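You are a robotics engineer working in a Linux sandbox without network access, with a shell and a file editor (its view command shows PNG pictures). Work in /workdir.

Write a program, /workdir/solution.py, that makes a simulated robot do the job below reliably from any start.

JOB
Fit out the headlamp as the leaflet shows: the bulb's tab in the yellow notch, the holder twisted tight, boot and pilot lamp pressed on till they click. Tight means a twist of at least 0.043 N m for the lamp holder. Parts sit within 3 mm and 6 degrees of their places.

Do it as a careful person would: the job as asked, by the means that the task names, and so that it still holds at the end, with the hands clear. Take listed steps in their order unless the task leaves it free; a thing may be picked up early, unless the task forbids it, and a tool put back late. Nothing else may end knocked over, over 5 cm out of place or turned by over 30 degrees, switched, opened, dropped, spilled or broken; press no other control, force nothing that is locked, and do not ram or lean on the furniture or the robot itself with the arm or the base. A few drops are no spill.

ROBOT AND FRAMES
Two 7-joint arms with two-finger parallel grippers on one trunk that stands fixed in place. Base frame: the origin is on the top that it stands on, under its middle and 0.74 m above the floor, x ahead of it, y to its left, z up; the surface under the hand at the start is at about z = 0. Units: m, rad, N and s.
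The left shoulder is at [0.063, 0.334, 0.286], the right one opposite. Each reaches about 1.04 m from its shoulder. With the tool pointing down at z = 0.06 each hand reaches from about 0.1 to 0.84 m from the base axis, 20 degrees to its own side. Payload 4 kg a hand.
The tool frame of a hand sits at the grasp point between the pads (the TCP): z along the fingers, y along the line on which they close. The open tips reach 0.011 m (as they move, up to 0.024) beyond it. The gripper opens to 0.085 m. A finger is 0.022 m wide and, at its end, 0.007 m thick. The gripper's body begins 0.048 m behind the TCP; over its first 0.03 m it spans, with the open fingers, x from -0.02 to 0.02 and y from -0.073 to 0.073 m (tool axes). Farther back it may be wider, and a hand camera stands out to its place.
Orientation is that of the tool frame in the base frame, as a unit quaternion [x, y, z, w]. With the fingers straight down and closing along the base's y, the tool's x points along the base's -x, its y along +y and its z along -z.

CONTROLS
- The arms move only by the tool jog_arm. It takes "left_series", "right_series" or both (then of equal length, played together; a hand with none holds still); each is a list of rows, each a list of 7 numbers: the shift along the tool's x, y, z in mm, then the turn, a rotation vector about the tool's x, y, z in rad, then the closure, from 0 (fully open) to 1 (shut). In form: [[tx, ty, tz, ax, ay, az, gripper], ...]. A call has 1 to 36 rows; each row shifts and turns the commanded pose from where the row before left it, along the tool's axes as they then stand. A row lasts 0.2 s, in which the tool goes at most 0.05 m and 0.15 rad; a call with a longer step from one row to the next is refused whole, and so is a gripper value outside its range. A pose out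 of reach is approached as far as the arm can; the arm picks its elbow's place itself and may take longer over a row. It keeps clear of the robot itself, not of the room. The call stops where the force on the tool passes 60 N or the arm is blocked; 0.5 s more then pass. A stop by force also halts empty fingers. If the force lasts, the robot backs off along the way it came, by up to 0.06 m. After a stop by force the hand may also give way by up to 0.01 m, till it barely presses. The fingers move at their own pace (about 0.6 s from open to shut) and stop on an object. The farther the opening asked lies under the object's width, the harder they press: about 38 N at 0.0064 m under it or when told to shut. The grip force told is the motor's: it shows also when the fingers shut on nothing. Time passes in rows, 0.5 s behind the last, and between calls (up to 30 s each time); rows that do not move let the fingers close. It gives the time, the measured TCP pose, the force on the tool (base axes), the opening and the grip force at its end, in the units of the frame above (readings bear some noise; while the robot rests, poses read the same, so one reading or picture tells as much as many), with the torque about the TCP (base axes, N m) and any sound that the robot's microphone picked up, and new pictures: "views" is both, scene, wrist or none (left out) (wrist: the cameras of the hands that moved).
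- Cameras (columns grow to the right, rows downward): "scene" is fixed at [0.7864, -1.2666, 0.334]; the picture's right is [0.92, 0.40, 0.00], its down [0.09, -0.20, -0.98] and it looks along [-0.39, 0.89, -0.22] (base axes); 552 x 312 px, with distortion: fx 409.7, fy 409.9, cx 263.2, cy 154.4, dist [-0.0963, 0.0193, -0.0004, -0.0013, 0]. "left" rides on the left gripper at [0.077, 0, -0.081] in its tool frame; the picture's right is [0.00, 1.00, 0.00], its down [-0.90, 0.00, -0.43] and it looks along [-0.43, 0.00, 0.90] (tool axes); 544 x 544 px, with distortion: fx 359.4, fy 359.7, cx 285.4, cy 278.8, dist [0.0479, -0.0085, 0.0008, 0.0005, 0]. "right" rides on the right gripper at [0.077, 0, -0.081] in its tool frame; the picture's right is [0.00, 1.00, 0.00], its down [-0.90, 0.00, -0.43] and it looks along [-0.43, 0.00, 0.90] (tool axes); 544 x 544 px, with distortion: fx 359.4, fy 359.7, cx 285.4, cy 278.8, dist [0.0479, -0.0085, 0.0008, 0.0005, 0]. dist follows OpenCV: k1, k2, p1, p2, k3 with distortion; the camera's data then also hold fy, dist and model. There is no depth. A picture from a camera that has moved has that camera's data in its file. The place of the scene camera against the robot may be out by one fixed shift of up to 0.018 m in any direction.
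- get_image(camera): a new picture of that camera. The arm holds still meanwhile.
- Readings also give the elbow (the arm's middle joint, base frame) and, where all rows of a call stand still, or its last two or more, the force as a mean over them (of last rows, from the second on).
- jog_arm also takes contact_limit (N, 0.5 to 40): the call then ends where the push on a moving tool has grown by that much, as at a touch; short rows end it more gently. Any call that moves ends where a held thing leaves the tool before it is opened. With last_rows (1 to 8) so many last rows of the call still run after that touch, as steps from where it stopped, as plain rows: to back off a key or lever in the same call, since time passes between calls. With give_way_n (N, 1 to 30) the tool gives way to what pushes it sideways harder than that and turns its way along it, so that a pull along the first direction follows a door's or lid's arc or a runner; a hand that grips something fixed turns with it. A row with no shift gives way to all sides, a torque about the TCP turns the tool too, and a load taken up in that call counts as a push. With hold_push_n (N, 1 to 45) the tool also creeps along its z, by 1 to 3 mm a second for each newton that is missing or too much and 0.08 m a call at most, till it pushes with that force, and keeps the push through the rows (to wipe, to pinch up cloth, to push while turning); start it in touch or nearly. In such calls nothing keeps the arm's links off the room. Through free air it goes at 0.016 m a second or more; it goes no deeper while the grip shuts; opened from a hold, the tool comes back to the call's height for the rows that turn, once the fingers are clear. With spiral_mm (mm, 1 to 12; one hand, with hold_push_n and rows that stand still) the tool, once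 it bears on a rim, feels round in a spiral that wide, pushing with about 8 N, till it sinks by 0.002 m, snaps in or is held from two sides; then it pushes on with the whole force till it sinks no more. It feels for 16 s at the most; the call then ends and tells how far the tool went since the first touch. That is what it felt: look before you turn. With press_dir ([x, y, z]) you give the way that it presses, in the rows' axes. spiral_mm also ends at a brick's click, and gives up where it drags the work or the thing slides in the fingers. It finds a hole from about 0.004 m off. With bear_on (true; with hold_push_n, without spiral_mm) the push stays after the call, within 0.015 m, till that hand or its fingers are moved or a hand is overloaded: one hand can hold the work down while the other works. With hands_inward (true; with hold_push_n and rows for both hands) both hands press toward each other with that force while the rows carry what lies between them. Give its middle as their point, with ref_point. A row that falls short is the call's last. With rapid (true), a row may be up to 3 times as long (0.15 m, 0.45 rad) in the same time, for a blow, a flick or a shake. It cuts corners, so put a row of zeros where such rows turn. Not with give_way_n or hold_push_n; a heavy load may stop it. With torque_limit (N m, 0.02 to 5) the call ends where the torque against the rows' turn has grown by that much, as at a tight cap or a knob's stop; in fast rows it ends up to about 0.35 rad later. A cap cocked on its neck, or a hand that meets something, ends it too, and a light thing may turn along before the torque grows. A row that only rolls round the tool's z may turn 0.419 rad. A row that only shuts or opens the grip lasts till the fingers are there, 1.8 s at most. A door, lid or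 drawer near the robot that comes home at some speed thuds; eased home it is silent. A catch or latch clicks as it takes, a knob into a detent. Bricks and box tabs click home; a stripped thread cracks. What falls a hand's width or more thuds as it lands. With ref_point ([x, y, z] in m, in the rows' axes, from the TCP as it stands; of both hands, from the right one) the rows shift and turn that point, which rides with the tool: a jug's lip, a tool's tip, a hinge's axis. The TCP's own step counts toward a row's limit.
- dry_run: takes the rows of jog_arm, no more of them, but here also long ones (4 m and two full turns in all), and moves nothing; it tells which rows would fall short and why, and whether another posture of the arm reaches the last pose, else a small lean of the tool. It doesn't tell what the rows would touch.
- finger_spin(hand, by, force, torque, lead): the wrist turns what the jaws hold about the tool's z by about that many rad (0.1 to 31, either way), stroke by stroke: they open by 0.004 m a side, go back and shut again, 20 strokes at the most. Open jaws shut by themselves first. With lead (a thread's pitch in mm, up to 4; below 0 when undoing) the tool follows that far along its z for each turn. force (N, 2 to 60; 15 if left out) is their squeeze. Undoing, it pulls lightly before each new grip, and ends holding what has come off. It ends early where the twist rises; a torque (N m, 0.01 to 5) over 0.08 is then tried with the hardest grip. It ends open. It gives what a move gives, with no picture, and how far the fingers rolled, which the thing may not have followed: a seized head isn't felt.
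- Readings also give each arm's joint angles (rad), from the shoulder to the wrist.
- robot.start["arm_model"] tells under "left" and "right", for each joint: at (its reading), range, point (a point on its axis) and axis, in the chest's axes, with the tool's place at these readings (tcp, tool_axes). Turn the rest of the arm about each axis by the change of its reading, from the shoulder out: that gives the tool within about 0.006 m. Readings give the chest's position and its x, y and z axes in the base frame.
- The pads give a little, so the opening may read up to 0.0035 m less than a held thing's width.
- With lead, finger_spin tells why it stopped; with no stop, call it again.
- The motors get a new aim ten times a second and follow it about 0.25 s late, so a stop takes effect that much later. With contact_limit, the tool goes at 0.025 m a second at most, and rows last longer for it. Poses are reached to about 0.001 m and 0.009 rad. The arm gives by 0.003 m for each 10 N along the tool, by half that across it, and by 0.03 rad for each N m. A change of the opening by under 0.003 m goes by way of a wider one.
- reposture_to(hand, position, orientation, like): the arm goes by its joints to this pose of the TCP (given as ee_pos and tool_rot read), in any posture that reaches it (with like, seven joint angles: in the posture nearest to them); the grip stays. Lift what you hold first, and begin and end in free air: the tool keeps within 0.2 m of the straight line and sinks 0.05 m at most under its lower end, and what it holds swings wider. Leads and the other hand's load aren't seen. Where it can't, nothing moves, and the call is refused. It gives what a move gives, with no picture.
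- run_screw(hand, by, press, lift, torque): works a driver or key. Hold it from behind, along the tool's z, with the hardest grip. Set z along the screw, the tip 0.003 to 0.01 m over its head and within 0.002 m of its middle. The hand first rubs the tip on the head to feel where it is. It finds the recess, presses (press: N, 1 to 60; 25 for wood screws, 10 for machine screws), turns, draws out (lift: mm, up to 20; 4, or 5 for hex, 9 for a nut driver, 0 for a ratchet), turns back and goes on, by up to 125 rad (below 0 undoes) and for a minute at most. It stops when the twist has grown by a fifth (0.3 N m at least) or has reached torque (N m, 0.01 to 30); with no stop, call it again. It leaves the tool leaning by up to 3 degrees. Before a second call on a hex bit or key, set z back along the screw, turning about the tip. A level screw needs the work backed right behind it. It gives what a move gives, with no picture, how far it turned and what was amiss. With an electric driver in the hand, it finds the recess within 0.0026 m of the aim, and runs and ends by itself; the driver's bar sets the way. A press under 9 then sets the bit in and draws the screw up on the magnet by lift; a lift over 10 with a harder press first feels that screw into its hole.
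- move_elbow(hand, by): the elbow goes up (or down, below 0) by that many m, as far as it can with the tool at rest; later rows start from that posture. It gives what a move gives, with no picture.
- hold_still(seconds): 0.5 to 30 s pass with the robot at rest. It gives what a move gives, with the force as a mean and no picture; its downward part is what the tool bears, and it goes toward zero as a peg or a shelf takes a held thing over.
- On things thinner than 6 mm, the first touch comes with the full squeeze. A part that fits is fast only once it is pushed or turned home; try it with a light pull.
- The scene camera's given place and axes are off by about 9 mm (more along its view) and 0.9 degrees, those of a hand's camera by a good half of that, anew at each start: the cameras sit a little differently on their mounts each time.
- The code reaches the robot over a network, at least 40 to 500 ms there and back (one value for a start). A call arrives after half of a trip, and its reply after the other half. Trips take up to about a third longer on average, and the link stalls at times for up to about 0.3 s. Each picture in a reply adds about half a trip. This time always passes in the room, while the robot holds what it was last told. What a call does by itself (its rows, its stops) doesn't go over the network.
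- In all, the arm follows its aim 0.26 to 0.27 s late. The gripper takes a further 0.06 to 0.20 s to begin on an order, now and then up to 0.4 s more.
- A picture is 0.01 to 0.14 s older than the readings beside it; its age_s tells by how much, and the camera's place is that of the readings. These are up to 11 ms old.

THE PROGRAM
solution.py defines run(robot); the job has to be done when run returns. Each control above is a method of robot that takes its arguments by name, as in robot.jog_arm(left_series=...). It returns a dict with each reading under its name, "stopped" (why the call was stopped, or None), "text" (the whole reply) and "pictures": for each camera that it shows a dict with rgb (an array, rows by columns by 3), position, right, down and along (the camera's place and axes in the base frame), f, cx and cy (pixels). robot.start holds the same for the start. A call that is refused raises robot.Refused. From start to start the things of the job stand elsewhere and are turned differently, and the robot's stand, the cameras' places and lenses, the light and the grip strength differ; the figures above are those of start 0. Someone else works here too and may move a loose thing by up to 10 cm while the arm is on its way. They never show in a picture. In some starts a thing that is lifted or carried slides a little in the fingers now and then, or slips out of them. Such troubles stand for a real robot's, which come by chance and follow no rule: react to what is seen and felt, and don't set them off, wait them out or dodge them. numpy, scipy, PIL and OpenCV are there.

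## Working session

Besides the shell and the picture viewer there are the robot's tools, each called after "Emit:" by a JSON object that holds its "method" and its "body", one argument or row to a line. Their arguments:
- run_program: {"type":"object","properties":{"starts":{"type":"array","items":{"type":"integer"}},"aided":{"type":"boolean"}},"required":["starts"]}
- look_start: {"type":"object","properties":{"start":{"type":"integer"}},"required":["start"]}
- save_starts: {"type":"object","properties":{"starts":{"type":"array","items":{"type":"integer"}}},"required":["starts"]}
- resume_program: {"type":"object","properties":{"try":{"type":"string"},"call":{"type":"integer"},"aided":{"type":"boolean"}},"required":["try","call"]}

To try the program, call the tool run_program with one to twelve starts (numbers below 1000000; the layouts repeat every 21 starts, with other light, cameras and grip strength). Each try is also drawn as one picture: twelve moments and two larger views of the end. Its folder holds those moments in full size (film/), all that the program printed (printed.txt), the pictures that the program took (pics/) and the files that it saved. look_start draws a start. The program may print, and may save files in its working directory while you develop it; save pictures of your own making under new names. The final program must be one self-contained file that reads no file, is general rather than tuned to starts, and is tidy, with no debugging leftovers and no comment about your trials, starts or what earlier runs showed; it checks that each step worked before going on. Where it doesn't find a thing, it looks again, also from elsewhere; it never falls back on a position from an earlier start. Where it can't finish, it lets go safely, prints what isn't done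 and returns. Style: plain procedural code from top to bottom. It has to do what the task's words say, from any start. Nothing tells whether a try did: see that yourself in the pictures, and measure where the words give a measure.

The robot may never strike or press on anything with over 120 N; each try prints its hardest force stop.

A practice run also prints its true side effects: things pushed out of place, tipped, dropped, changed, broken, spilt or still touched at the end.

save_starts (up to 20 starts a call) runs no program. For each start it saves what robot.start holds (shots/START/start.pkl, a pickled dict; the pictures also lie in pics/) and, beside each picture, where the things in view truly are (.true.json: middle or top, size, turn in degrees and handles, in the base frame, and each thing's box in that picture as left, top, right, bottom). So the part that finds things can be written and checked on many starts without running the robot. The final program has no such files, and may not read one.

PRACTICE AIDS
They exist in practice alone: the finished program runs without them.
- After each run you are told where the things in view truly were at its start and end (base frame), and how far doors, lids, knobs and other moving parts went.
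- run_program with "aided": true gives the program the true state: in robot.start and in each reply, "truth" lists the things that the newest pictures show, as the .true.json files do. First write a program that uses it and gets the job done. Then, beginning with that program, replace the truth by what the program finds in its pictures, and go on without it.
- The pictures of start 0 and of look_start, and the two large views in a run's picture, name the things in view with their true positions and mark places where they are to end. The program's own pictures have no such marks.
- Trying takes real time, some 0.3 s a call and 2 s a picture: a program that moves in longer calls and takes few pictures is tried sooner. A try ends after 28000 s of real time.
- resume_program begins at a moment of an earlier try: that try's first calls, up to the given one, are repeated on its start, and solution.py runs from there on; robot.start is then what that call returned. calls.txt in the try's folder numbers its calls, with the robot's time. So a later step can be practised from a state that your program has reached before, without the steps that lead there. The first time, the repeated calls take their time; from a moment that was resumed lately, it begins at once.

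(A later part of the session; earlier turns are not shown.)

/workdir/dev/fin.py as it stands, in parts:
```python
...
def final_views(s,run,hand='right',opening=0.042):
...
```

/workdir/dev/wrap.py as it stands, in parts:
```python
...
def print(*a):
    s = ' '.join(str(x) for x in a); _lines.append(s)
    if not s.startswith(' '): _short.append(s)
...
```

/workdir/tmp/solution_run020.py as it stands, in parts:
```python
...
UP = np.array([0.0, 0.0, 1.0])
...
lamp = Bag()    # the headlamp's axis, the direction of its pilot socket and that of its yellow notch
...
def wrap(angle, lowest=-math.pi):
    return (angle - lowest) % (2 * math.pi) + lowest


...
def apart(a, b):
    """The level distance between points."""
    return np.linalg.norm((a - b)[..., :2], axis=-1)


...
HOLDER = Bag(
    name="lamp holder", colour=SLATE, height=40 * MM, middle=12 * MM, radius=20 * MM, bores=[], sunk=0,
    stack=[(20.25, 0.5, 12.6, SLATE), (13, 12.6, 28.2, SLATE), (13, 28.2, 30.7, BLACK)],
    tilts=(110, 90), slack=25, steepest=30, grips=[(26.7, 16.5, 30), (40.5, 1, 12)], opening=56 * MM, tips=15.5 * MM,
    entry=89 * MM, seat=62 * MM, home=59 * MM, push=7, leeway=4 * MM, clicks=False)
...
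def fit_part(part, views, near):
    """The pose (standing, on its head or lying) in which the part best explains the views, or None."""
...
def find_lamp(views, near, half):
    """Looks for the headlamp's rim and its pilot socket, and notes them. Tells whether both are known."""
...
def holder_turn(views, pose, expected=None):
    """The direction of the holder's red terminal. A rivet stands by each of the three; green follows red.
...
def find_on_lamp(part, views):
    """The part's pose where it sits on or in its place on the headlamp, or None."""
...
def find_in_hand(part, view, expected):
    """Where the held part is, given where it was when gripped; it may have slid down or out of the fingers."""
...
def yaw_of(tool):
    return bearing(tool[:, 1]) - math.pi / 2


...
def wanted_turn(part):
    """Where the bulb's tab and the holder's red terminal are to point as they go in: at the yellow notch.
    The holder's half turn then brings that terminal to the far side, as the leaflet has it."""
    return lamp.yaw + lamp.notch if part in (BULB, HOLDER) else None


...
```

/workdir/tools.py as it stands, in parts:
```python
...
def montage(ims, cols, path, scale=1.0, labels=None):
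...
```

Emit:
{"method": "run_program", "body": {
  "starts": [222,223,224,225,226,227,228,229,230,231,232,233]
}}

```text
start 222: the program ran to its end; ended at 201 s after 136 calls; force stops 0; side effects: none; picture: runs/020_start222/film.png
truly, at the start (base frame, m): headlamp middle [0.478, -0.503, 0.036], turned -49.0 degrees; headlamp bulb middle [0.385, -0.387, 0.026], turned -134.0 degrees; lamp holder middle [0.621, -0.643, 0.02], turned 36.0 degrees; dust boot middle [0.422, -0.639, 0.015], turned -155.0 degrees; pilot lamp middle [0.621, -0.475, 0.019], turned 137.0 degrees; lamp block middle [0.311, -0.382, 0.02], turned -45.0 degrees; leaflet middle [0.627, -0.254, 0.133], turned -37.0 degrees
truly, at the end (base frame, m): headlamp middle [0.479, -0.503, 0.036], turned -50.0 degrees; lamp holder middle [0.479, -0.503, 0.079], turned -49.0 degrees; dust boot middle [0.479, -0.503, 0.07], turned -135.0 degrees; pilot lamp middle [0.511, -0.541, 0.064], turned 117.0 degrees; lamp block middle [0.311, -0.382, 0.02], turned -45.0 degrees; leaflet middle [0.627, -0.254, 0.133], turned -37.0 degrees
The bulb is fitted.
The lamp holder is fitted.
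The dust boot is fitted.
The pilot lamp is fitted.

start 223: the program ran to its end; ended at 286 s after 179 calls; force stops 0; side effects: none; picture: runs/020_start223/film.png
truly, at the start (base frame, m): headlamp middle [0.476, -0.495, 0.036], turned -44.0 degrees; headlamp bulb middle [0.26, -0.447, 0.026], turned 113.0 degrees; lamp holder middle [0.569, -0.677, 0.02], turned -6.0 degrees; dust boot middle [0.43, -0.674, 0.015], turned -59.0 degrees; pilot lamp middle [0.375, -0.314, 0.019], turned 88.0 degrees; lamp block middle [0.311, -0.382, 0.02], turned -45.0 degrees; leaflet middle [0.679, -0.318, 0.133], turned -50.0 degrees
truly, at the end (base frame, m): headlamp middle [0.474, -0.494, 0.036], turned -44.0 degrees; lamp holder middle [0.474, -0.494, 0.079], turned -44.0 degrees; dust boot middle [0.474, -0.494, 0.07], turned -39.0 degrees; pilot lamp middle [0.51, -0.529, 0.064], turned 69.0 degrees; lamp block middle [0.311, -0.382, 0.02], turned -45.0 degrees; leaflet middle [0.679, -0.318, 0.133], turned -50.0 degrees
The bulb is fitted.
The lamp holder is fitted.
The dust boot is fitted.
The pilot lamp is fitted.

start 224: the program ran to its end; ended at 497 s after 286 calls; force stops 0; side effects: none; picture: runs/020_start224/film.png
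truly, at the start (base frame, m): headlamp middle [0.481, -0.498, 0.036], turned -44.0 degrees; headlamp bulb middle [0.43, -0.344, 0.026], turned 63.0 degrees; lamp holder middle [0.616, -0.674, 0.02], turned 89.0 degrees; dust boot middle [0.66, -0.617, 0.015], turned -48.0 degrees; pilot lamp middle [0.216, -0.46, 0.019], turned 72.0 degrees; leaflet middle [0.633, -0.289, 0.133], turned -43.0 degrees; lamp block middle [0.311, -0.382, 0.02], turned -45.0 degrees
truly, at the end (base frame, m): headlamp middle [0.483, -0.493, 0.036], turned -45.0 degrees; headlamp bulb middle [0.483, -0.494, 0.059], turned -43.0 degrees; lamp holder middle [0.483, -0.493, 0.079], turned -47.0 degrees; dust boot middle [0.483, -0.493, 0.07], turned -37.0 degrees; pilot lamp middle [0.519, -0.528, 0.064], turned 73.0 degrees; leaflet middle [0.633, -0.289, 0.133], turned -43.0 degrees; lamp block middle [0.311, -0.382, 0.02], turned -45.0 degrees
The bulb is fitted.
The lamp holder is fitted.
The dust boot is fitted.
The pilot lamp is fitted.

start 225: the program ran to its end; ended at 268 s after 165 calls; force stops 0; side effects: none; picture: runs/020_start225/film.png
truly, at the start (base frame, m): headlamp middle [0.474, -0.502, 0.036], turned -45.0 degrees; headlamp bulb middle [0.368, -0.323, 0.026], turned 139.0 degrees; lamp holder middle [0.306, -0.534, 0.02], turned -82.0 degrees; dust boot middle [0.597, -0.655, 0.015], turned -54.0 degrees; pilot lamp middle [0.294, -0.447, 0.019], turned 110.0 degrees; lamp block middle [0.311, -0.382, 0.02], turned -45.0 degrees; leaflet middle [0.727, -0.355, 0.133], turned -54.0 degrees
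truly, at the end (base frame, m): headlamp middle [0.475, -0.502, 0.036], turned -74.0 degrees; lamp holder middle [0.475, -0.502, 0.079], turned -72.0 degrees; dust boot middle [0.475, -0.502, 0.07], turned -43.0 degrees; pilot lamp middle [0.489, -0.551, 0.064], turned 83.0 degrees; lamp block middle [0.311, -0.382, 0.02], turned -45.0 degrees; leaflet middle [0.727, -0.355, 0.133], turned -54.0 degrees
The bulb is fitted.
The lamp holder is fitted.
The dust boot is fitted.
The pilot lamp is fitted.

start 226: the program ran to its end; ended at 214 s after 146 calls; force stops 0; side effects: none; picture: runs/020_start226/film.png
truly, at the start (base frame, m): headlamp middle [0.474, -0.502, 0.036], turned -45.0 degrees; headlamp bulb middle [0.623, -0.477, 0.026], turned 162.0 degrees; lamp holder middle [0.417, -0.683, 0.02], turned 172.0 degrees; dust boot middle [0.607, -0.703, 0.015], turned -117.0 degrees; pilot lamp middle [0.351, -0.342, 0.019], turned 90.0 degrees; leaflet middle [0.621, -0.26, 0.133], turned -48.0 degrees; lamp block middle [0.397, -0.334, 0.02], turned -30.0 degrees
truly, at the end (base frame, m): headlamp middle [0.475, -0.502, 0.036], turned -45.0 degrees; lamp holder middle [0.475, -0.502, 0.079], turned -45.0 degrees; dust boot middle [0.475, -0.502, 0.07], turned -97.0 degrees; pilot lamp middle [0.51, -0.537, 0.064], turned 15.0 degrees; lamp block middle [0.397, -0.333, 0.02], turned -30.0 degrees; leaflet middle [0.621, -0.26, 0.133], turned -48.0 degrees
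The bulb is fitted.
The lamp holder is fitted.
The dust boot is fitted.
The pilot lamp is fitted.

start 227: the program ran to its end; ended at 261 s after 154 calls; force stops 0; side effects: none; picture: runs/020_start227/film.png
truly, at the start (base frame, m): headlamp middle [0.48, -0.5, 0.036], turned -43.0 degrees; headlamp bulb middle [0.361, -0.305, 0.026], turned -56.0 degrees; lamp holder middle [0.485, -0.696, 0.02], turned -24.0 degrees; dust boot middle [0.656, -0.567, 0.015], turned 120.0 degrees; pilot lamp middle [0.593, -0.474, 0.019], turned -32.0 degrees; leaflet middle [0.684, -0.312, 0.133], turned -34.0 degrees; lamp block middle [0.311, -0.382, 0.02], turned -45.0 degrees
truly, at the end (base frame, m): headlamp middle [0.48, -0.501, 0.036], turned -43.0 degrees; lamp holder middle [0.48, -0.501, 0.079], turned -43.0 degrees; dust boot middle [0.48, -0.501, 0.07], turned 121.0 degrees; pilot lamp middle [0.517, -0.535, 0.064], turned -33.0 degrees; lamp block middle [0.311, -0.382, 0.02], turned -45.0 degrees; leaflet middle [0.684, -0.312, 0.133], turned -34.0 degrees
The bulb is fitted.
The lamp holder is fitted.
The dust boot is fitted.
The pilot lamp is fitted.

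start 228: the program ran to its end; ended at 201 s after 131 calls; force stops 0; side effects: none; picture: runs/020_start228/film.png
truly, at the start (base frame, m): headlamp middle [0.48, -0.501, 0.036], turned -40.0 degrees; headlamp bulb middle [0.298, -0.286, 0.026], turned 96.0 degrees; lamp holder middle [0.362, -0.631, 0.02], turned -73.0 degrees; dust boot middle [0.677, -0.668, 0.015], turned -88.0 degrees; pilot lamp middle [0.402, -0.354, 0.019], turned -116.0 degrees; lamp block middle [0.311, -0.382, 0.02], turned -45.0 degrees; leaflet middle [0.706, -0.374, 0.133], turned -53.0 degrees
truly, at the end (base frame, m): headlamp middle [0.48, -0.501, 0.036], turned -40.0 degrees; headlamp bulb middle [0.48, -0.502, 0.059], turned -39.0 degrees; lamp holder middle [0.48, -0.501, 0.079], turned -40.0 degrees; dust boot middle [0.48, -0.501, 0.07], turned -78.0 degrees; pilot lamp middle [0.519, -0.534, 0.064], turned -125.0 degrees; leaflet middle [0.706, -0.374, 0.133], turned -53.0 degrees; lamp block middle [0.311, -0.382, 0.02], turned -45.0 degrees
The bulb is fitted.
The lamp holder is fitted.
The dust boot is fitted.
The pilot lamp is fitted.

start 229: the program ran to its end; ended at 255 s after 149 calls; force stops 0; side effects: none; picture: runs/020_start229/film.png
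truly, at the start (base frame, m): headlamp middle [0.477, -0.504, 0.036], turned -48.0 degrees; headlamp bulb middle [0.414, -0.362, 0.026], turned -170.0 degrees; lamp holder middle [0.665, -0.547, 0.02], turned -109.0 degrees; dust boot middle [0.593, -0.691, 0.015], turned -64.0 degrees; pilot lamp middle [0.188, -0.482, 0.019], turned -104.0 degrees; lamp block middle [0.311, -0.382, 0.02], turned -45.0 degrees
truly, at the end (base frame, m): headlamp middle [0.477, -0.505, 0.036], turned -48.0 degrees; lamp holder middle [0.477, -0.505, 0.079], turned -49.0 degrees; dust boot middle [0.477, -0.505, 0.07], turned -54.0 degrees; pilot lamp middle [0.511, -0.542, 0.064], turned -84.0 degrees; lamp block middle [0.311, -0.382, 0.02], turned -45.0 degrees; leaflet middle [0.73, -0.362, 0.133], turned -48.0 degrees
The bulb is fitted.
The lamp holder is fitted.
The dust boot is fitted.
The pilot lamp is fitted.

start 230: the program ran to its end; ended at 252 s after 153 calls; force stops 0; side effects: none; picture: runs/020_start230/film.png
truly, at the start (base frame, m): headlamp middle [0.482, -0.51, 0.036], turned -45.0 degrees; headlamp bulb middle [0.426, -0.361, 0.026], turned 128.0 degrees; lamp holder middle [0.36, -0.629, 0.02], turned 171.0 degrees; dust boot middle [0.589, -0.606, 0.015], turned -30.0 degrees; pilot lamp middle [0.203, -0.423, 0.019], turned 83.0 degrees; lamp block middle [0.311, -0.382, 0.02], turned -45.0 degrees; leaflet middle [0.688, -0.347, 0.133], turned -36.0 degrees
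truly, at the end (base frame, m): headlamp middle [0.484, -0.511, 0.036], turned -46.0 degrees; headlamp bulb middle [0.483, -0.512, 0.059], turned -43.0 degrees; lamp holder middle [0.484, -0.511, 0.079], turned -49.0 degrees; dust boot middle [0.484, -0.511, 0.07], turned -29.0 degrees; pilot lamp middle [0.519, -0.547, 0.064], turned 80.0 degrees; leaflet middle [0.688, -0.347, 0.133], turned -36.0 degrees; lamp block middle [0.311, -0.382, 0.02], turned -45.0 degrees
The bulb is fitted.
The lamp holder is fitted.
The dust boot is fitted.
The pilot lamp is fitted.

start 231: the program ran to its end; ended at 227 s after 139 calls; force stops 0; side effects: none; picture: runs/020_start231/film.png
truly, at the start (base frame, m): headlamp middle [0.479, -0.502, 0.036], turned -48.0 degrees; headlamp bulb middle [0.354, -0.269, 0.026], turned 102.0 degrees; lamp holder middle [0.626, -0.691, 0.02], turned -9.0 degrees; dust boot middle [0.682, -0.61, 0.015], turned -43.0 degrees; pilot lamp middle [0.324, -0.538, 0.019], turned -86.0 degrees; lamp block middle [0.311, -0.382, 0.02], turned -45.0 degrees; leaflet middle [0.604, -0.235, 0.133], turned -47.0 degrees
truly, at the end (base frame, m): headlamp middle [0.479, -0.502, 0.036], turned -48.0 degrees; headlamp bulb middle [0.478, -0.503, 0.059], turned -46.0 degrees; lamp holder middle [0.479, -0.502, 0.079], turned -47.0 degrees; dust boot middle [0.479, -0.502, 0.07], turned -43.0 degrees; pilot lamp middle [0.513, -0.539, 0.064], turned -66.0 degrees; lamp block middle [0.311, -0.382, 0.02], turned -45.0 degrees; leaflet middle [0.604, -0.235, 0.133], turned -47.0 degrees
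The bulb is fitted.
The lamp holder is fitted.
The dust boot is fitted.
The pilot lamp is fitted.

start 232: the program ran to its end; ended at 519 s after 337 calls; force stops 0; side effects: none; picture: runs/020_start232/film.png
truly, at the start (base frame, m): headlamp middle [0.474, -0.499, 0.036], turned -42.0 degrees; headlamp bulb middle [0.377, -0.619, 0.026], turned -112.0 degrees; lamp holder middle [0.49, -0.736, 0.02], turned 9.0 degrees; dust boot middle [0.401, -0.332, 0.015], turned -4.0 degrees; pilot lamp middle [0.334, -0.542, 0.019], turned 3.0 degrees; lamp block middle [0.311, -0.382, 0.02], turned -45.0 degrees; leaflet middle [0.65, -0.301, 0.133], turned -42.0 degrees
truly, at the end (base frame, m): headlamp middle [0.476, -0.5, 0.036], turned -43.0 degrees; lamp holder middle [0.476, -0.5, 0.079], turned -43.0 degrees; dust boot middle [0.476, -0.5, 0.07], turned -24.0 degrees; pilot lamp middle [0.513, -0.535, 0.064], turned 23.0 degrees; lamp block middle [0.311, -0.382, 0.02], turned -45.0 degrees; leaflet middle [0.65, -0.301, 0.133], turned -42.0 degrees
The bulb is fitted.
The lamp holder is fitted.
The dust boot is fitted.
The pilot lamp is fitted.

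start 233: the program ran to its end; ended at 207 s after 133 calls; force stops 0; side effects: none; picture: runs/020_start233/film.png
truly, at the start (base frame, m): headlamp middle [0.568, 0.4, 0.036], turned 48.0 degrees; headlamp bulb middle [0.394, 0.296, 0.026], turned -90.0 degrees; lamp holder middle [0.693, 0.463, 0.02], turned 16.0 degrees; dust boot middle [0.683, 0.645, 0.015], turned 101.0 degrees; leaflet middle [0.351, 0.547, 0.133], turned 45.0 degrees; lamp block middle [0.452, 0.241, 0.02], turned 45.0 degrees
truly, at the end (base frame, m): headlamp middle [0.568, 0.401, 0.036], turned 48.0 degrees; lamp holder middle [0.568, 0.401, 0.079], turned 47.0 degrees; dust boot middle [0.568, 0.401, 0.07], turned 81.0 degrees; pilot lamp middle [0.602, 0.438, 0.064], turned -155.0 degrees; lamp block middle [0.452, 0.241, 0.02], turned 45.0 degrees; leaflet middle [0.351, 0.547, 0.133], turned 45.0 degrees
The bulb is fitted.
The lamp holder is fitted.
The dust boot is fitted.
The pilot lamp is fitted.
```

View /workdir/runs/020_start225/film.png

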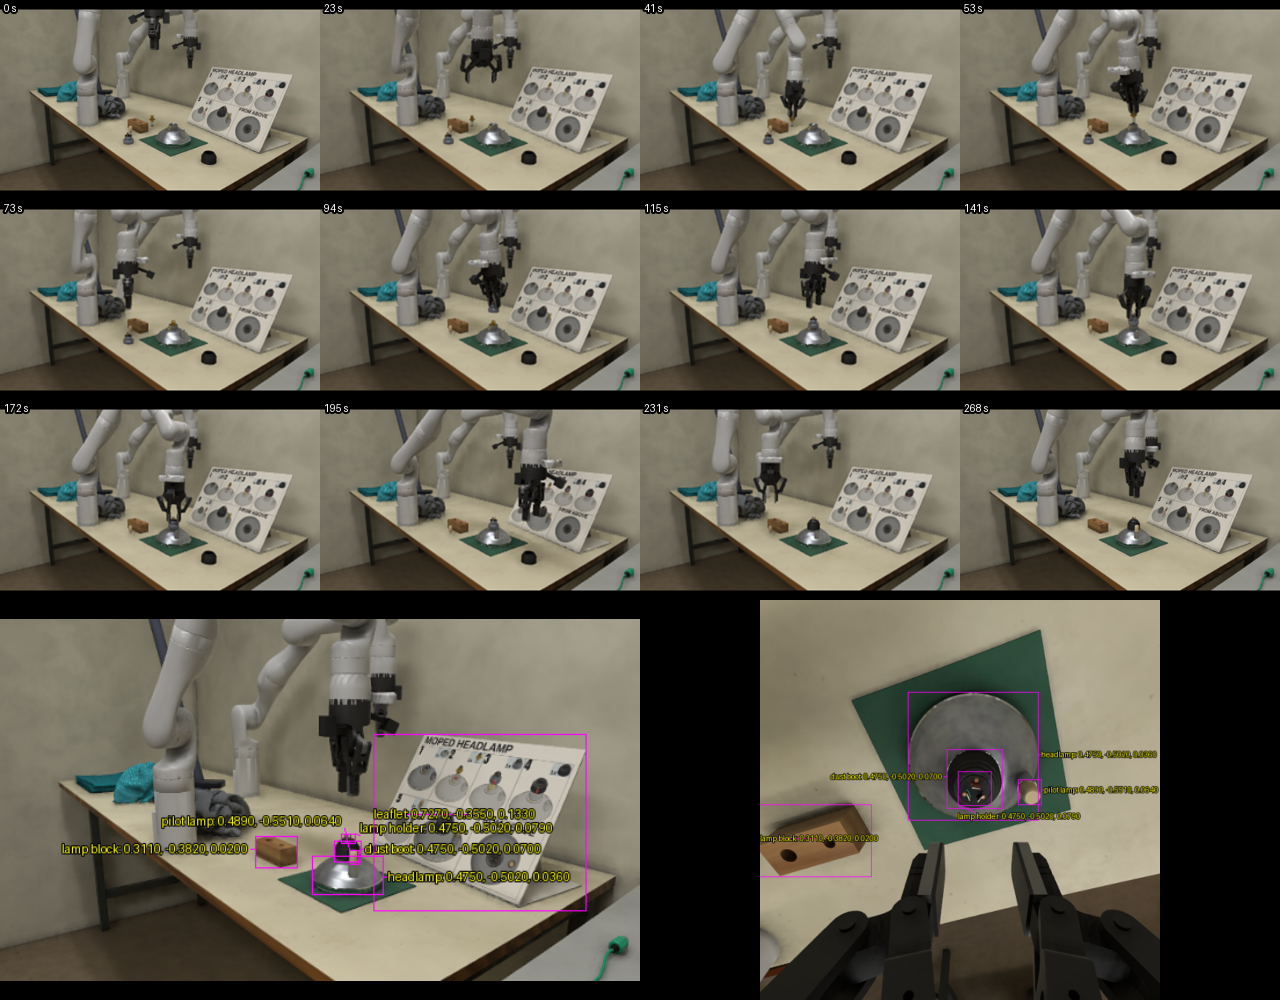

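```bash
cd /workdir && cut -c1-200 runs/020_start225/calls.txt | sed -n 1,170p; ls runs/020_start225 runs/020_start225/film
```

```text
1 1.5 s jog_arm
2 1.7 s get_image
3 4.2 s jog_arm
4 4.4 s get_image
5 6.8 s jog_arm
6 7.0 s get_image
7 9.6 s jog_arm
8 9.8 s get_image
9 12.2 s jog_arm
10 12.4 s get_image
11 14.9 s jog_arm
12 15.1 s get_image
13 22.5 s move_elbow
14 25.1 s jog_arm
15 25.3 s get_image
16 28.7 s jog_arm
17 28.9 s get_image
18 34.6 s jog_arm
19 35.7 s jog_arm
20 35.9 s get_image
21 38.7 s jog_arm
22 38.9 s get_image
23 40.4 s jog_arm
24 41.8 s jog_arm
25 47.1 s jog_arm
26 47.4 s get_image
27 47.8 s get_image
28 49.9 s jog_arm
29 50.1 s get_image
30 52.2 s jog_arm
31 52.4 s get_image
32 55.3 s jog_arm
33 55.5 s get_image
34 57.4 s jog_arm
35 60.0 s jog_arm
36 61.3 s jog_arm
37 62.4 s jog_arm
38 63.8 s move_elbow
39 66.3 s jog_arm
40 66.5 s get_image
41 70.0 s jog_arm
42 70.2 s get_image
43 73.1 s jog_arm
44 73.3 s get_image
45 76.8 s jog_arm
46 77.0 s get_image
47 82.6 s jog_arm
48 83.7 s jog_arm
49 83.9 s get_image
50 86.7 s jog_arm
51 86.9 s get_image
52 88.5 s jog_arm
53 89.8 s jog_arm
54 94.2 s jog_arm
55 94.4 s get_image
56 94.8 s get_image
57 96.7 s jog_arm
58 96.9 s get_image
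59 99.3 s jog_arm
60 101.8 s jog_arm
61 103.5 s jog_arm
62 104.7 s jog_arm
63 107.2 s jog_arm
64 107.4 s get_image
65 110.9 s jog_arm
66 111.1 s get_image
67 115.2 s jog_arm
68 116.1 s jog_arm
69 116.3 s get_image
70 119.2 s jog_arm
71 119.3 s get_image
72 121.0 s jog_arm
73 122.1 s jog_arm
74 123.2 s jog_arm
75 123.5 s get_image
76 124.8 s jog_arm
77 127.1 s jog_arm
78 127.3 s get_image
79 131.2 s jog_arm
80 131.4 s get_image
81 131.9 s get_image
82 135.6 s jog_arm
83 135.8 s get_image
84 137.9 s jog_arm
85 138.1 s get_image
86 140.5 s jog_arm
87 143.0 s jog_arm
88 144.5 s jog_arm
89 145.7 s jog_arm
90 147.0 s jog_arm
91 147.2 s get_image
92 150.7 s jog_arm
93 150.9 s get_image
94 154.6 s jog_arm
95 155.6 s jog_arm
96 155.8 s get_image
97 158.6 s jog_arm
98 158.8 s get_image
99 160.0 s jog_arm
100 161.3 s jog_arm
101 166.6 s jog_arm
102 172.2 s jog_arm
103 173.9 s jog_arm
104 175.7 s jog_arm
105 177.0 s jog_arm
106 178.5 s jog_arm
107 178.7 s get_image
108 182.2 s jog_arm
109 182.4 s get_image
110 185.2 s jog_arm
111 185.4 s get_image
112 188.9 s jog_arm
113 189.1 s get_image
114 194.9 s jog_arm
115 196.3 s jog_arm
116 196.5 s get_image
117 199.3 s jog_arm
118 199.5 s get_image
119 200.7 s jog_arm
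120 202.0 s jog_arm
121 203.6 s jog_arm
122 205.3 s jog_arm
123 205.5 s get_image
124 205.9 s get_image
125 208.0 s jog_arm
126 208.2 s get_image
127 210.5 s jog_arm
128 210.7 s get_image
129 212.8 s jog_arm
130 213.0 s get_image
131 216.4 s jog_arm
132 219.0 s jog_arm
133 220.5 s jog_arm
134 221.8 s jog_arm
135 224.0 s jog_arm
136 224.2 s get_image
137 227.6 s jog_arm
138 227.8 s get_image
139 230.6 s jog_arm
140 230.8 s get_image
141 234.2 s jog_arm
142 234.4 s get_image
143 238.8 s jog_arm
144 240.0 s jog_arm
145 240.2 s get_image
146 243.1 s jog_arm
147 243.3 s get_image
148 244.8 s jog_arm
149 246.2 s jog_arm
150 248.3 s jog_arm
151 248.5 s get_image
152 248.9 s get_image
153 251.1 s jog_arm
154 251.3 s get_image
155 253.1 s jog_arm
156 253.3 s get_image
157 255.2 s jog_arm
158 257.7 s jog_arm
159 259.3 s jog_arm
160 260.6 s jog_arm
161 262.1 s jog_arm
162 262.3 s get_image
163 265.9 s jog_arm
164 266.1 s get_image
165 268.3 s jog_arm
runs/020_start225:
calls.txt
film
film.png
pics
printed.txt
solution.py

runs/020_start225/film:
00_0s.png
01_23s.png
02_41s.png
03_53s.png
04_73s.png
05_94s.png
06_115s.png
07_141s.png
08_172s.png
09_195s.png
10_231s.png
11_268s.png
```

```bash
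cd /workdir && cat dev/fin.py dev/t_212.py; ls runs/020_start225/pics | head -80 | tr '\n' ' '; cat runs/020_start225/printed.txt | head -20
```

```text
exec(open('/workdir/dev/t_plan.py').read())
def final_views(s,run,hand='right',opening=0.042):
    st=load(s); p=np.array(st[hand+'_ee_pos']); R=Rotation.from_quat(st[hand+'_tool_rot']).as_matrix(); v=make_view(st['pictures'][hand])
    at=R.T@(v.eye-p); u,_,w=np.linalg.svd(R.T@v.axes); ax=u@w
    cam.at=np.array([0.077,0,-0.081]); cam.axes=turn([0,-math.atan2(0.43,0.9),0])@turn(UP*math.pi/2)
    raw=[]
    for k,f in enumerate(sorted(glob.glob(f'/workdir/runs/{run}_start{s}/pics/*_{hand}.png'))[1:]):
        pic=json.load(open(f[:-3]+'json')); pic['rgb']=np.array(Image.open(f).convert('RGB')); v=make_view(pic)
        u,_,w=np.linalg.svd(v.axes@ax.T); tool=u@w; raw.append((pic,v.eye-tool@at,tool,0.085 if k<6 else opening))
    V=[make_view(*r) for r in raw[:6]]; m=calibrate(V); V+=[make_view(*r) for r in raw[6:]]; learn_table(V[:6],*m)
    lamp.at=table.mat=m[0]; lamp.yaw_known=False; find_lamp(V[:6],m[0],0.15); lamp.notch=wrap(yellow_notch(V[:6])-lamp.yaw)
    arm.shoulder=at_height(st['arm_model'][hand]['point'][0],0.286); arm.idle=np.array(st[('left' if hand=='right' else 'right')+'_ee_pos'])
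    find_leaflet(V[:6]); table.grid=ground_grid(m[0],0.5,0,CELL); table.bare=np.zeros(table.grid.shape[:2],bool); note_ground(V[:6])
    for p in PARTS: p.place=next(iter(sightings(p,V[:6],m[0],0.45)),None); p.blocked=[]
    return V
def draw_map(centre,marks=(),half=0.09,size=600):
    g=ground_grid(centre,half,0,2*half/size); d=sample(table.depth,(g-table.grid[0,0])[...,:2]/CELL)
    im=np.dstack([128+np.clip(d*6000,-128,127)]*3).astype(np.uint8); im[np.abs(d)<0.0006]=(0,0,255)
    for pts,c in marks:
        for q in np.atleast_2d(pts): cv2.circle(im,tuple(np.round((q-g[0,0])[:2]/(2*half/size)).astype(int).tolist()),3,c,-1)
    return im[::-1]
exec(open('/workdir/dev/fin.py').read())
V=final_views(212,'017','left',0.056)
ts=[l.split()[1] for l in open('/workdir/runs/017_start212/calls.txt') if 'get_image' in l]
print(np.degrees(lamp.yaw),np.degrees(lamp.notch))
for k,v in enumerate(V[6:],6):
    s=''
    if apart(v.tcp,lamp.at)<0.004 and apart(V[k-1].tcp,lamp.at)<0.004 and abs(v.tcp[2]-0.16)<0.005 and abs(V[k-1].tcp[2]-0.16)<0.005 and abs(wrap(yaw_of(v.tool)-yaw_of(V[k-1].tool)))>1:
        find_lamp(V[k-1:k+1],lamp.at,0.12); p=find_on_lamp(HOLDER,V[k-1:k+1])
        if p: s='holder z %.1f q %.1f turn %.1f lamp %.1f'%(p.foot[2]*1000,p.quality,np.degrees(wrap(holder_turn(V[k-1:k+1],p)-wanted_turn(HOLDER))),np.degrees(lamp.yaw))
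    print(k,ts[k],np.round(v.tcp*1000),'yaw %.1f lean %.0f'%(np.degrees(yaw_of(v.tool)),lean_of(v.tool)),s)
montage([cv2.resize(v.rgb.astype(np.uint8),(272,272),interpolation=cv2.INTER_AREA) for v in V[6:]],9,'tmp/a.png',labels=[f'{k} t{ts[k]}' for k in range(6,len(V))])
000_left.json 000_left.png 000_right.json 000_right.png 000_scene.json 000_scene.png 002_right.json 002_right.png 004_right.json 004_right.png 007_right.json 007_right.png 009_right.json 009_right.png 012_right.json 012_right.png 014_right.json 014_right.png 018_right.json 018_right.png 021_right.json 021_right.png 025_right.json 025_right.png 027_right.json 027_right.png 033_right.json 033_right.png 034_right.json 034_right.png 036_right.json 036_right.png 038_right.json 038_right.png 041_right.json 041_right.png 050_right.json 050_right.png 052_right.json 052_right.png 055_right.json 055_right.png 057_right.json 057_right.png 061_right.json 061_right.png 063_right.json 063_right.png 069_right.json 069_right.png 070_right.json 070_right.png 072_right.json 072_right.png 079_right.json 079_right.png 082_right.json 082_right.png 086_right.json 086_right.png 088_right.json 088_right.png 093_right.json 093_right.png 096_right.json 096_right.png 099_right.json 099_right.png 100_right.json 100_right.png 102_right.json 102_right.png 104_right.json 104_right.png 111_right.json 111_right.png 114_right.json 114_right.png 117_right.json 117_right.png The bulb is fitted.
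The lamp holder is fitted.
The dust boot is fitted.
The pilot lamp is fitted.
```

Emit:
{"method": "save_starts", "body": {
  "starts": [225]
}}

```text
shots/225: start.pkl, pics/000_scene.true.json, pics/000_right.true.json, pics/000_left.true.json
```

```bash
cd /workdir && cat > dev/t_225.py <<'E'
exec(open('/workdir/dev/fin.py').read())
V=final_views(225,'020','right',0.056)
ts=[l.split()[1] for l in open('/workdir/runs/020_start225/calls.txt') if 'get_image' in l]
print(np.degrees(lamp.yaw),np.degrees(lamp.notch))
at0=lamp.at.copy()
for k,v in enumerate(V[6:],6):
    s=''
    if apart(v.tcp,lamp.at)<0.06:
        lamp.yaw_known=False
        ok=find_lamp([v],at0,0.02)
        s='lamp %s %.1f at %s'%(ok,np.degrees(lamp.yaw),np.round(lamp.at*1000,1))
    if apart(v.tcp,lamp.at)<0.004 and apart(V[k-1].tcp,lamp.at)<0.004 and abs(v.tcp[2]-0.16)<0.005 and abs(V[k-1].tcp[2]-0.16)<0.005 and abs(wrap(yaw_of(v.tool)-yaw_of(V[k-1].tool)))>1:
        find_lamp(V[k-1:k+1],lamp.at,0.12); p=find_on_lamp(HOLDER,V[k-1:k+1])
        if p: s+=' holder z %.1f q %.1f turn %.1f lamp %.1f'%(p.foot[2]*1000,p.quality,np.degrees(wrap(holder_turn(V[k-1:k+1],p)-wanted_turn(HOLDER))),np.degrees(lamp.yaw))
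    print(k,ts[k],np.round(v.tcp*1000),'yaw %.1f'%(np.degrees(yaw_of(v.tool))),s)
montage([cv2.resize(v.rgb.astype(np.uint8),(272,272),interpolation=cv2.INTER_AREA) for v in V[20:44]],6,'tmp/a.png',labels=[f'{k} t{ts[k]}' for k in range(20,44)])
E
python dev/t_225.py
```

```text
-45.05317025928094 -89.94682974071904
6 25.3 [ 363. -321.  160.] yaw -128.2 
7 28.9 [ 364. -320.  159.] yaw -228.2 
8 35.9 [ 366. -322.  110.] yaw -110.1 
9 38.9 [ 367. -322.   65.] yaw -110.1 
10 47.4 [ 473. -505.  160.] yaw 66.2 lamp True -45.3 at [ 473.3 -501.3    0. ]
11 47.8 [ 473. -505.  160.] yaw 66.2 lamp True -45.2 at [ 473.3 -501.3    0. ]
12 50.1 [ 472. -504.  139.] yaw 52.6 lamp True -45.1 at [ 473.1 -501.2    0. ]
13 52.4 [ 473. -504.  138.] yaw 53.7 lamp True -45.2 at [ 473.1 -501.3    0. ]
14 55.5 [ 472. -504.  110.] yaw 53.4 lamp True -47.6 at [ 474.5 -499.8    0. ]
15 66.5 [ 473. -498.  160.] yaw -252.3 lamp True -45.2 at [ 473.2 -501.4    0. ]
16 70.2 [ 472. -500.  160.] yaw -152.3 lamp True -45.0 at [ 473.4 -501.7    0. ]
17 73.3 [ 308. -535.  160.] yaw -169.1 
18 77.0 [ 309. -532.  160.] yaw -269.1 
19 83.9 [ 304. -533.   85.] yaw -169.9 
20 86.9 [ 304. -534.   39.] yaw -169.9 
21 94.4 [ 474. -500.  160.] yaw 48.1 lamp True -45.2 at [ 473.1 -501.1    0. ]
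22 94.8 [ 474. -500.  160.] yaw 48.1 lamp True -45.2 at [ 473.2 -501.2    0. ]
23 96.9 [ 475. -501.  128.] yaw 48.6 lamp True -45.1 at [ 473.1 -501.2    0. ]
24 107.4 [ 474. -501.  161.] yaw -252.5 lamp True -45.1 at [ 473.6 -501.9    0. ]
25 111.1 [ 473. -503.  160.] yaw -152.3 lamp True -44.8 at [ 474. -502.    0.] holder z 61.6 q 2.3 turn -10.2 lamp -44.9
26 116.3 [ 473. -501.  147.] yaw -209.9 lamp True -44.9 at [ 473.5 -501.9    0. ]
27 119.3 [ 472. -500.  103.] yaw -209.8 lamp True -44.8 at [ 473.3 -501.7    0. ]
28 123.5 [ 472. -501.  160.] yaw -199.7 lamp False -44.8 at [ 473.3 -501.7    0. ]
29 127.3 [ 475. -501.  242.] yaw -262.4 lamp True -74.5 at [ 474.3 -502.6    0. ]
30 131.4 [ 474. -501.  240.] yaw -142.3 lamp True -74.3 at [ 474.2 -502.8    0. ]
31 131.9 [ 474. -501.  240.] yaw -142.4 lamp True -74.3 at [ 474.2 -502.8    0. ]
32 135.8 [ 473. -500.  129.] yaw -228.9 lamp True -74.3 at [ 473.5 -503.     0. ]
33 138.1 [ 474. -500.  129.] yaw -237.4 lamp True -74.4 at [ 473.5 -502.6    0. ]
34 147.2 [ 473. -500.  158.] yaw -252.8 lamp True -74.5 at [ 473.8 -502.3    0. ]
35 150.9 [ 472. -501.  160.] yaw -152.6 lamp True -74.3 at [ 473.9 -502.5    0. ] holder z 62.0 q 2.3 turn 1.3 lamp -74.4
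36 155.8 [ 473. -502.  149.] yaw -97.8 lamp True -74.4 at [ 474.2 -502.5    0. ]
37 158.8 [ 473. -503.  104.] yaw -97.8 lamp True -74.4 at [ 474.3 -502.1    0. ]
38 178.7 [ 474. -501.  158.] yaw -252.9 lamp True -74.6 at [ 474.  -501.8    0. ]
39 182.4 [ 473. -503.  159.] yaw -153.0 lamp True -74.4 at [ 474.8 -502.3    0. ] holder z 59.0 q 2.1 turn -175.5 lamp -74.6
40 185.4 [ 591. -652.  159.] yaw -161.3 
41 189.1 [ 594. -650.  159.] yaw -261.5 
42 196.5 [ 596. -654.   73.] yaw -210.4 
43 199.5 [ 594. -654.   25.] yaw -210.4 
44 205.5 [ 475. -501.  161.] yaw -200.3 lamp True -74.3 at [ 474.3 -502.2    0. ]
45 205.9 [ 475. -501.  162.] yaw -200.3 lamp True -74.3 at [ 474.2 -502.2    0. ]
46 208.2 [ 474. -500.  129.] yaw -200.3 lamp True -74.4 at [ 474.3 -502.3    0. ]
47 210.7 [ 474. -500.  129.] yaw -200.3 lamp True -74.4 at [ 474.3 -502.3    0. ]
48 213.0 [ 473. -501.  128.] yaw -200.3 lamp True -74.4 at [ 474.3 -502.4    0. ]
49 224.2 [ 473. -503.  159.] yaw -152.9 lamp True -74.4 at [ 474.6 -502.1    0. ]
50 227.8 [ 473. -502.  159.] yaw -252.7 lamp True -74.6 at [ 474.4 -501.9    0. ]
51 230.8 [ 296. -448.  160.] yaw -256.6 
52 234.4 [ 295. -449.  160.] yaw -156.9 
53 240.2 [ 295. -448.   93.] yaw -200.0 
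54 243.3 [ 294. -447.   48.] yaw -200.0 
55 248.5 [ 489. -550.  160.] yaw -230.0 lamp True -74.5 at [ 474.4 -502.     0. ]
56 248.9 [ 489. -550.  160.] yaw -229.9 lamp True -74.6 at [ 474.4 -502.     0. ]
57 251.3 [ 487. -549.  114.] yaw -230.0 lamp False -74.6 at [ 474.3 -502.2    0. ]
58 253.3 [ 488. -551.  114.] yaw -229.9 lamp False -74.6 at [ 474.1 -502.3    0. ]
59 262.3 [ 475. -500.  160.] yaw -252.7 lamp False -74.6 at [ 474.6 -501.9    0. ]
60 266.1 [ 474. -501.  159.] yaw -152.9 lamp False -74.6 at [ 474.9 -502.3    0. ]
```

```bash
cd /workdir && cat >> dev/t_225.py <<'E'
ks=[19,20,21,23,24,25,27,28,29]
montage([v.rgb.astype(np.uint8) for v in [V[k] for k in ks]],3,'tmp/a.png',labels=[f'{k} t{ts[k]}' for k in ks])
E
python dev/t_225.py >/dev/null
```

```text
(no output)
```

View /workdir/tmp/a.png

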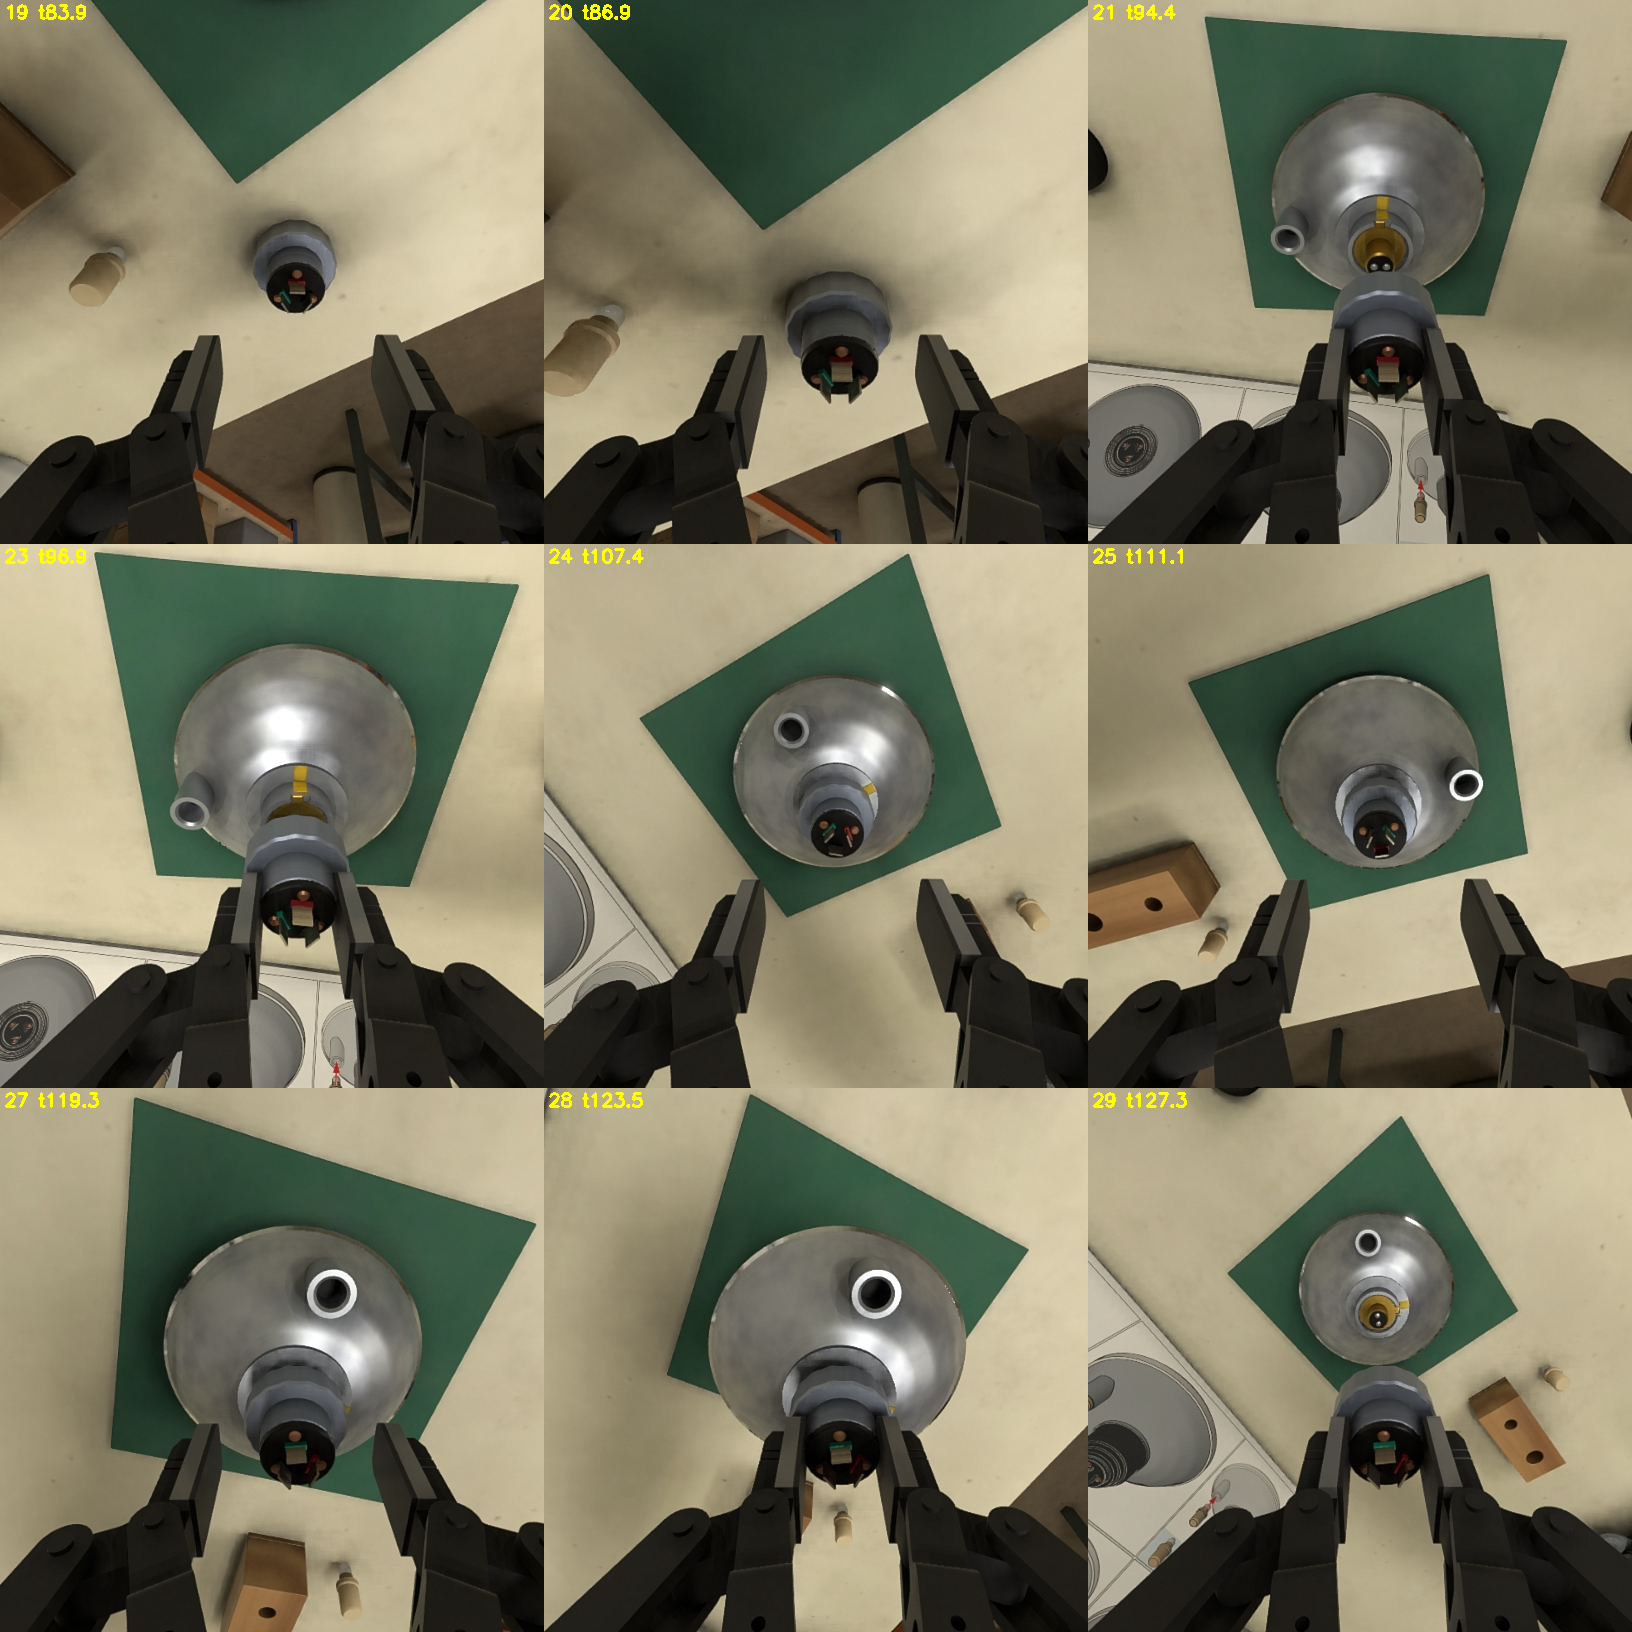

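```bash
cd /workdir && cat mk.sh; ls dev; cat dev/logger.py 2>/dev/null | head -80; cat dev/scen2.py; cat tr.sh
```

```text
#!/bin/bash
# ./mk.sh dev [extra] | final
cd /workdir
if [ "$1" = final ]; then cat src/[a-z]_*.py | grep -v "DEBUG" > solution.py
else cat src/[a-z]_*.py dev/wrap.py $2 > solution.py; fi
python -m py_compile solution.py && wc -l solution.py; python -m pyflakes solution.py 2>/dev/null | head
aided_solution.py
cal_study.py
colours.py
crops.py
e1.py
fin.py
h.py
lib0.py
lib1.py
prof.py
prof2.py
replay.py
runs
scen.py
scen2.py
shape.py
t_210.py
t_212.py
t_225.py
t_again.py
t_false.py
t_false2.py
t_fit.py
t_hand.py
t_home.py
t_hturn.py
t_hturn2.py
t_hy.py
t_lay.py
t_leaf.py
t_leaflet.py
t_map.py
t_onlamp.py
t_pad.py
t_plan.py
t_q.py
t_ring.py
t_scene.py
t_settle.py
t_sight.py
t_turn.py
t_turn2.py
t_turn3.py
t_turn4.py
t_turn5.py
t_v.py
t_x.py
tmp
wrap.py

# ================================================================ practice scenario: bulb by the block, holder askew
_S = Bag(done=set(), rng=None, bias=0.0)
_insert, _lamp_pose, _run2, _fit2 = insert, lamp_pose, run, fit
def lamp_pose(part, held, grasp, height):
    h = Bag(**vars(held))
    if h.turn is not None: h.turn += _S.bias
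    return _lamp_pose(part, h, grasp, height)
def fit(part):
    return part in (BULB, HOLDER) and _fit2(part)
def insert(part, held, grasp):
    first = part.name not in _S.done; _S.done.add(part.name)
    if first and part is HOLDER:
        _S.bias = np.radians(9) * _S.rng.choice([-1, 1]); print('SCEN askew')
    if first and part is BULB and 'lamp block' in _T and abs(slant_of(held)) < 0.2 and apart(part.place, lamp.at) > 0.05 and arm.reply['time_s'] < 75:
        b = _T['lamp block']; R = turn(UP * np.radians(b['yaw']))
        spots = [np.array(b['centre']) + R @ [x, y, 0] for x, y in ((0.02, 0.055), (-0.02, 0.055), (0.04, 0.05), (0.0, 0.05))]
        spot = spots[_S.rng.integers(4)]
        rise(); move(at_height(spot, 0.16), orient(easy_yaw(spot) + _S.rng.uniform(-1.2, 1.2), _S.rng.choice([-0.45, 0.45])))
        move(at_height(spot, 0.095), contact_limit=3)
        c = arm.closure; fingers(0.035); rise(); arm.closure = c; jog([STILL] * 3)
        print('t%.0f SCEN drop' % arm.reply['time_s'], np.round(arm.tcp * 1000))
    out = _insert(part, held, grasp); _S.bias = 0.0
    return out
def run(robot):
    _S.rng = np.random.default_rng(int(abs(robot.start['right_ee_pos'][1] * 1e4 + robot.start['left_ee_pos'][1] * 1e6)))
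    _run2(robot)
#!/bin/bash
# tr.sh run start from to
awk -v a=$3 -v b=$4 '/^  [0-9]+\.[0-9] /{t=$1} t>=a&&t<=b' runs/$1_start$2/trace.txt | grep -v "hyp\|sighting\|rim\|socket\|^       \|look_round.*yaw.*lean\|survey.*lean\|   grasp \|on lamp" | sed -e 's/ Mz [^ ]* / /' -e 's/ j \[[^]]*\]//' -e 's/look \([0-9]*\) [a-z ]*\//look \1 /' -e "s/'contact_limit'/cl/" -e "s/'hold_push_n'/hp/" -e 's/stopped in row//' | cut -c1-${5:-175}
```

```bash
cd /workdir && cat >> dev/t_225.py <<'E'
lamp.yaw=math.radians(-45.1)
p=fit_part(HOLDER,V[17:19],np.array([0.306,-0.534,0.012])); t=holder_turn(V[17:19],p); print('on table',np.degrees(t), 'rel to tool', np.degrees(wrap(t-yaw_of(V[20].tool))))
for k in (19,20): print(k, np.degrees(wrap(holder_turn([V[k]],p)-yaw_of(V[k].tool))))
foot=V[20].tool.T@(p.foot-V[20].tcp); 
for k in (21,22,23):
    v=V[k]; v.opening=0.025; v.clear=None
    q=find_in_hand(HOLDER,v,Bag(foot=v.tcp+v.tool@foot,axis=UP))
    tt=holder_turn([v],q); print(k,'q %.2f'%q.quality,np.round(v.tool.T@(q.foot-v.tcp)*1000,1),np.round(q.axis,3),'turn rel tool %.1f'%np.degrees(wrap(tt-yaw_of(v.tool))),'rel notch %.1f'%np.degrees(wrap(tt-wanted_turn(HOLDER))))
E
python dev/t_225.py | tail -7
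```

```text
60 266.1 [ 474. -501.  159.] yaw -152.9 lamp False -74.6 at [ 474.9 -502.3    0. ]
on table 7.0 rel to tool 176.9107829286761
19 179.9315345352836
20 179.9107829286761
21 q 0.90 [ 7.4  0.6 38.9] [0.   0.01 1.  ] turn rel tool 178.9 rel notch 2.0
22 q 0.89 [ 7.4  0.6 38.9] [0.   0.01 1.  ] turn rel tool 178.9 rel notch 2.0
23 q 0.96 [ 7.4  0.7 39.3] [-0.    0.01  1.  ] turn rel tool 174.4 rel notch -2.0
```

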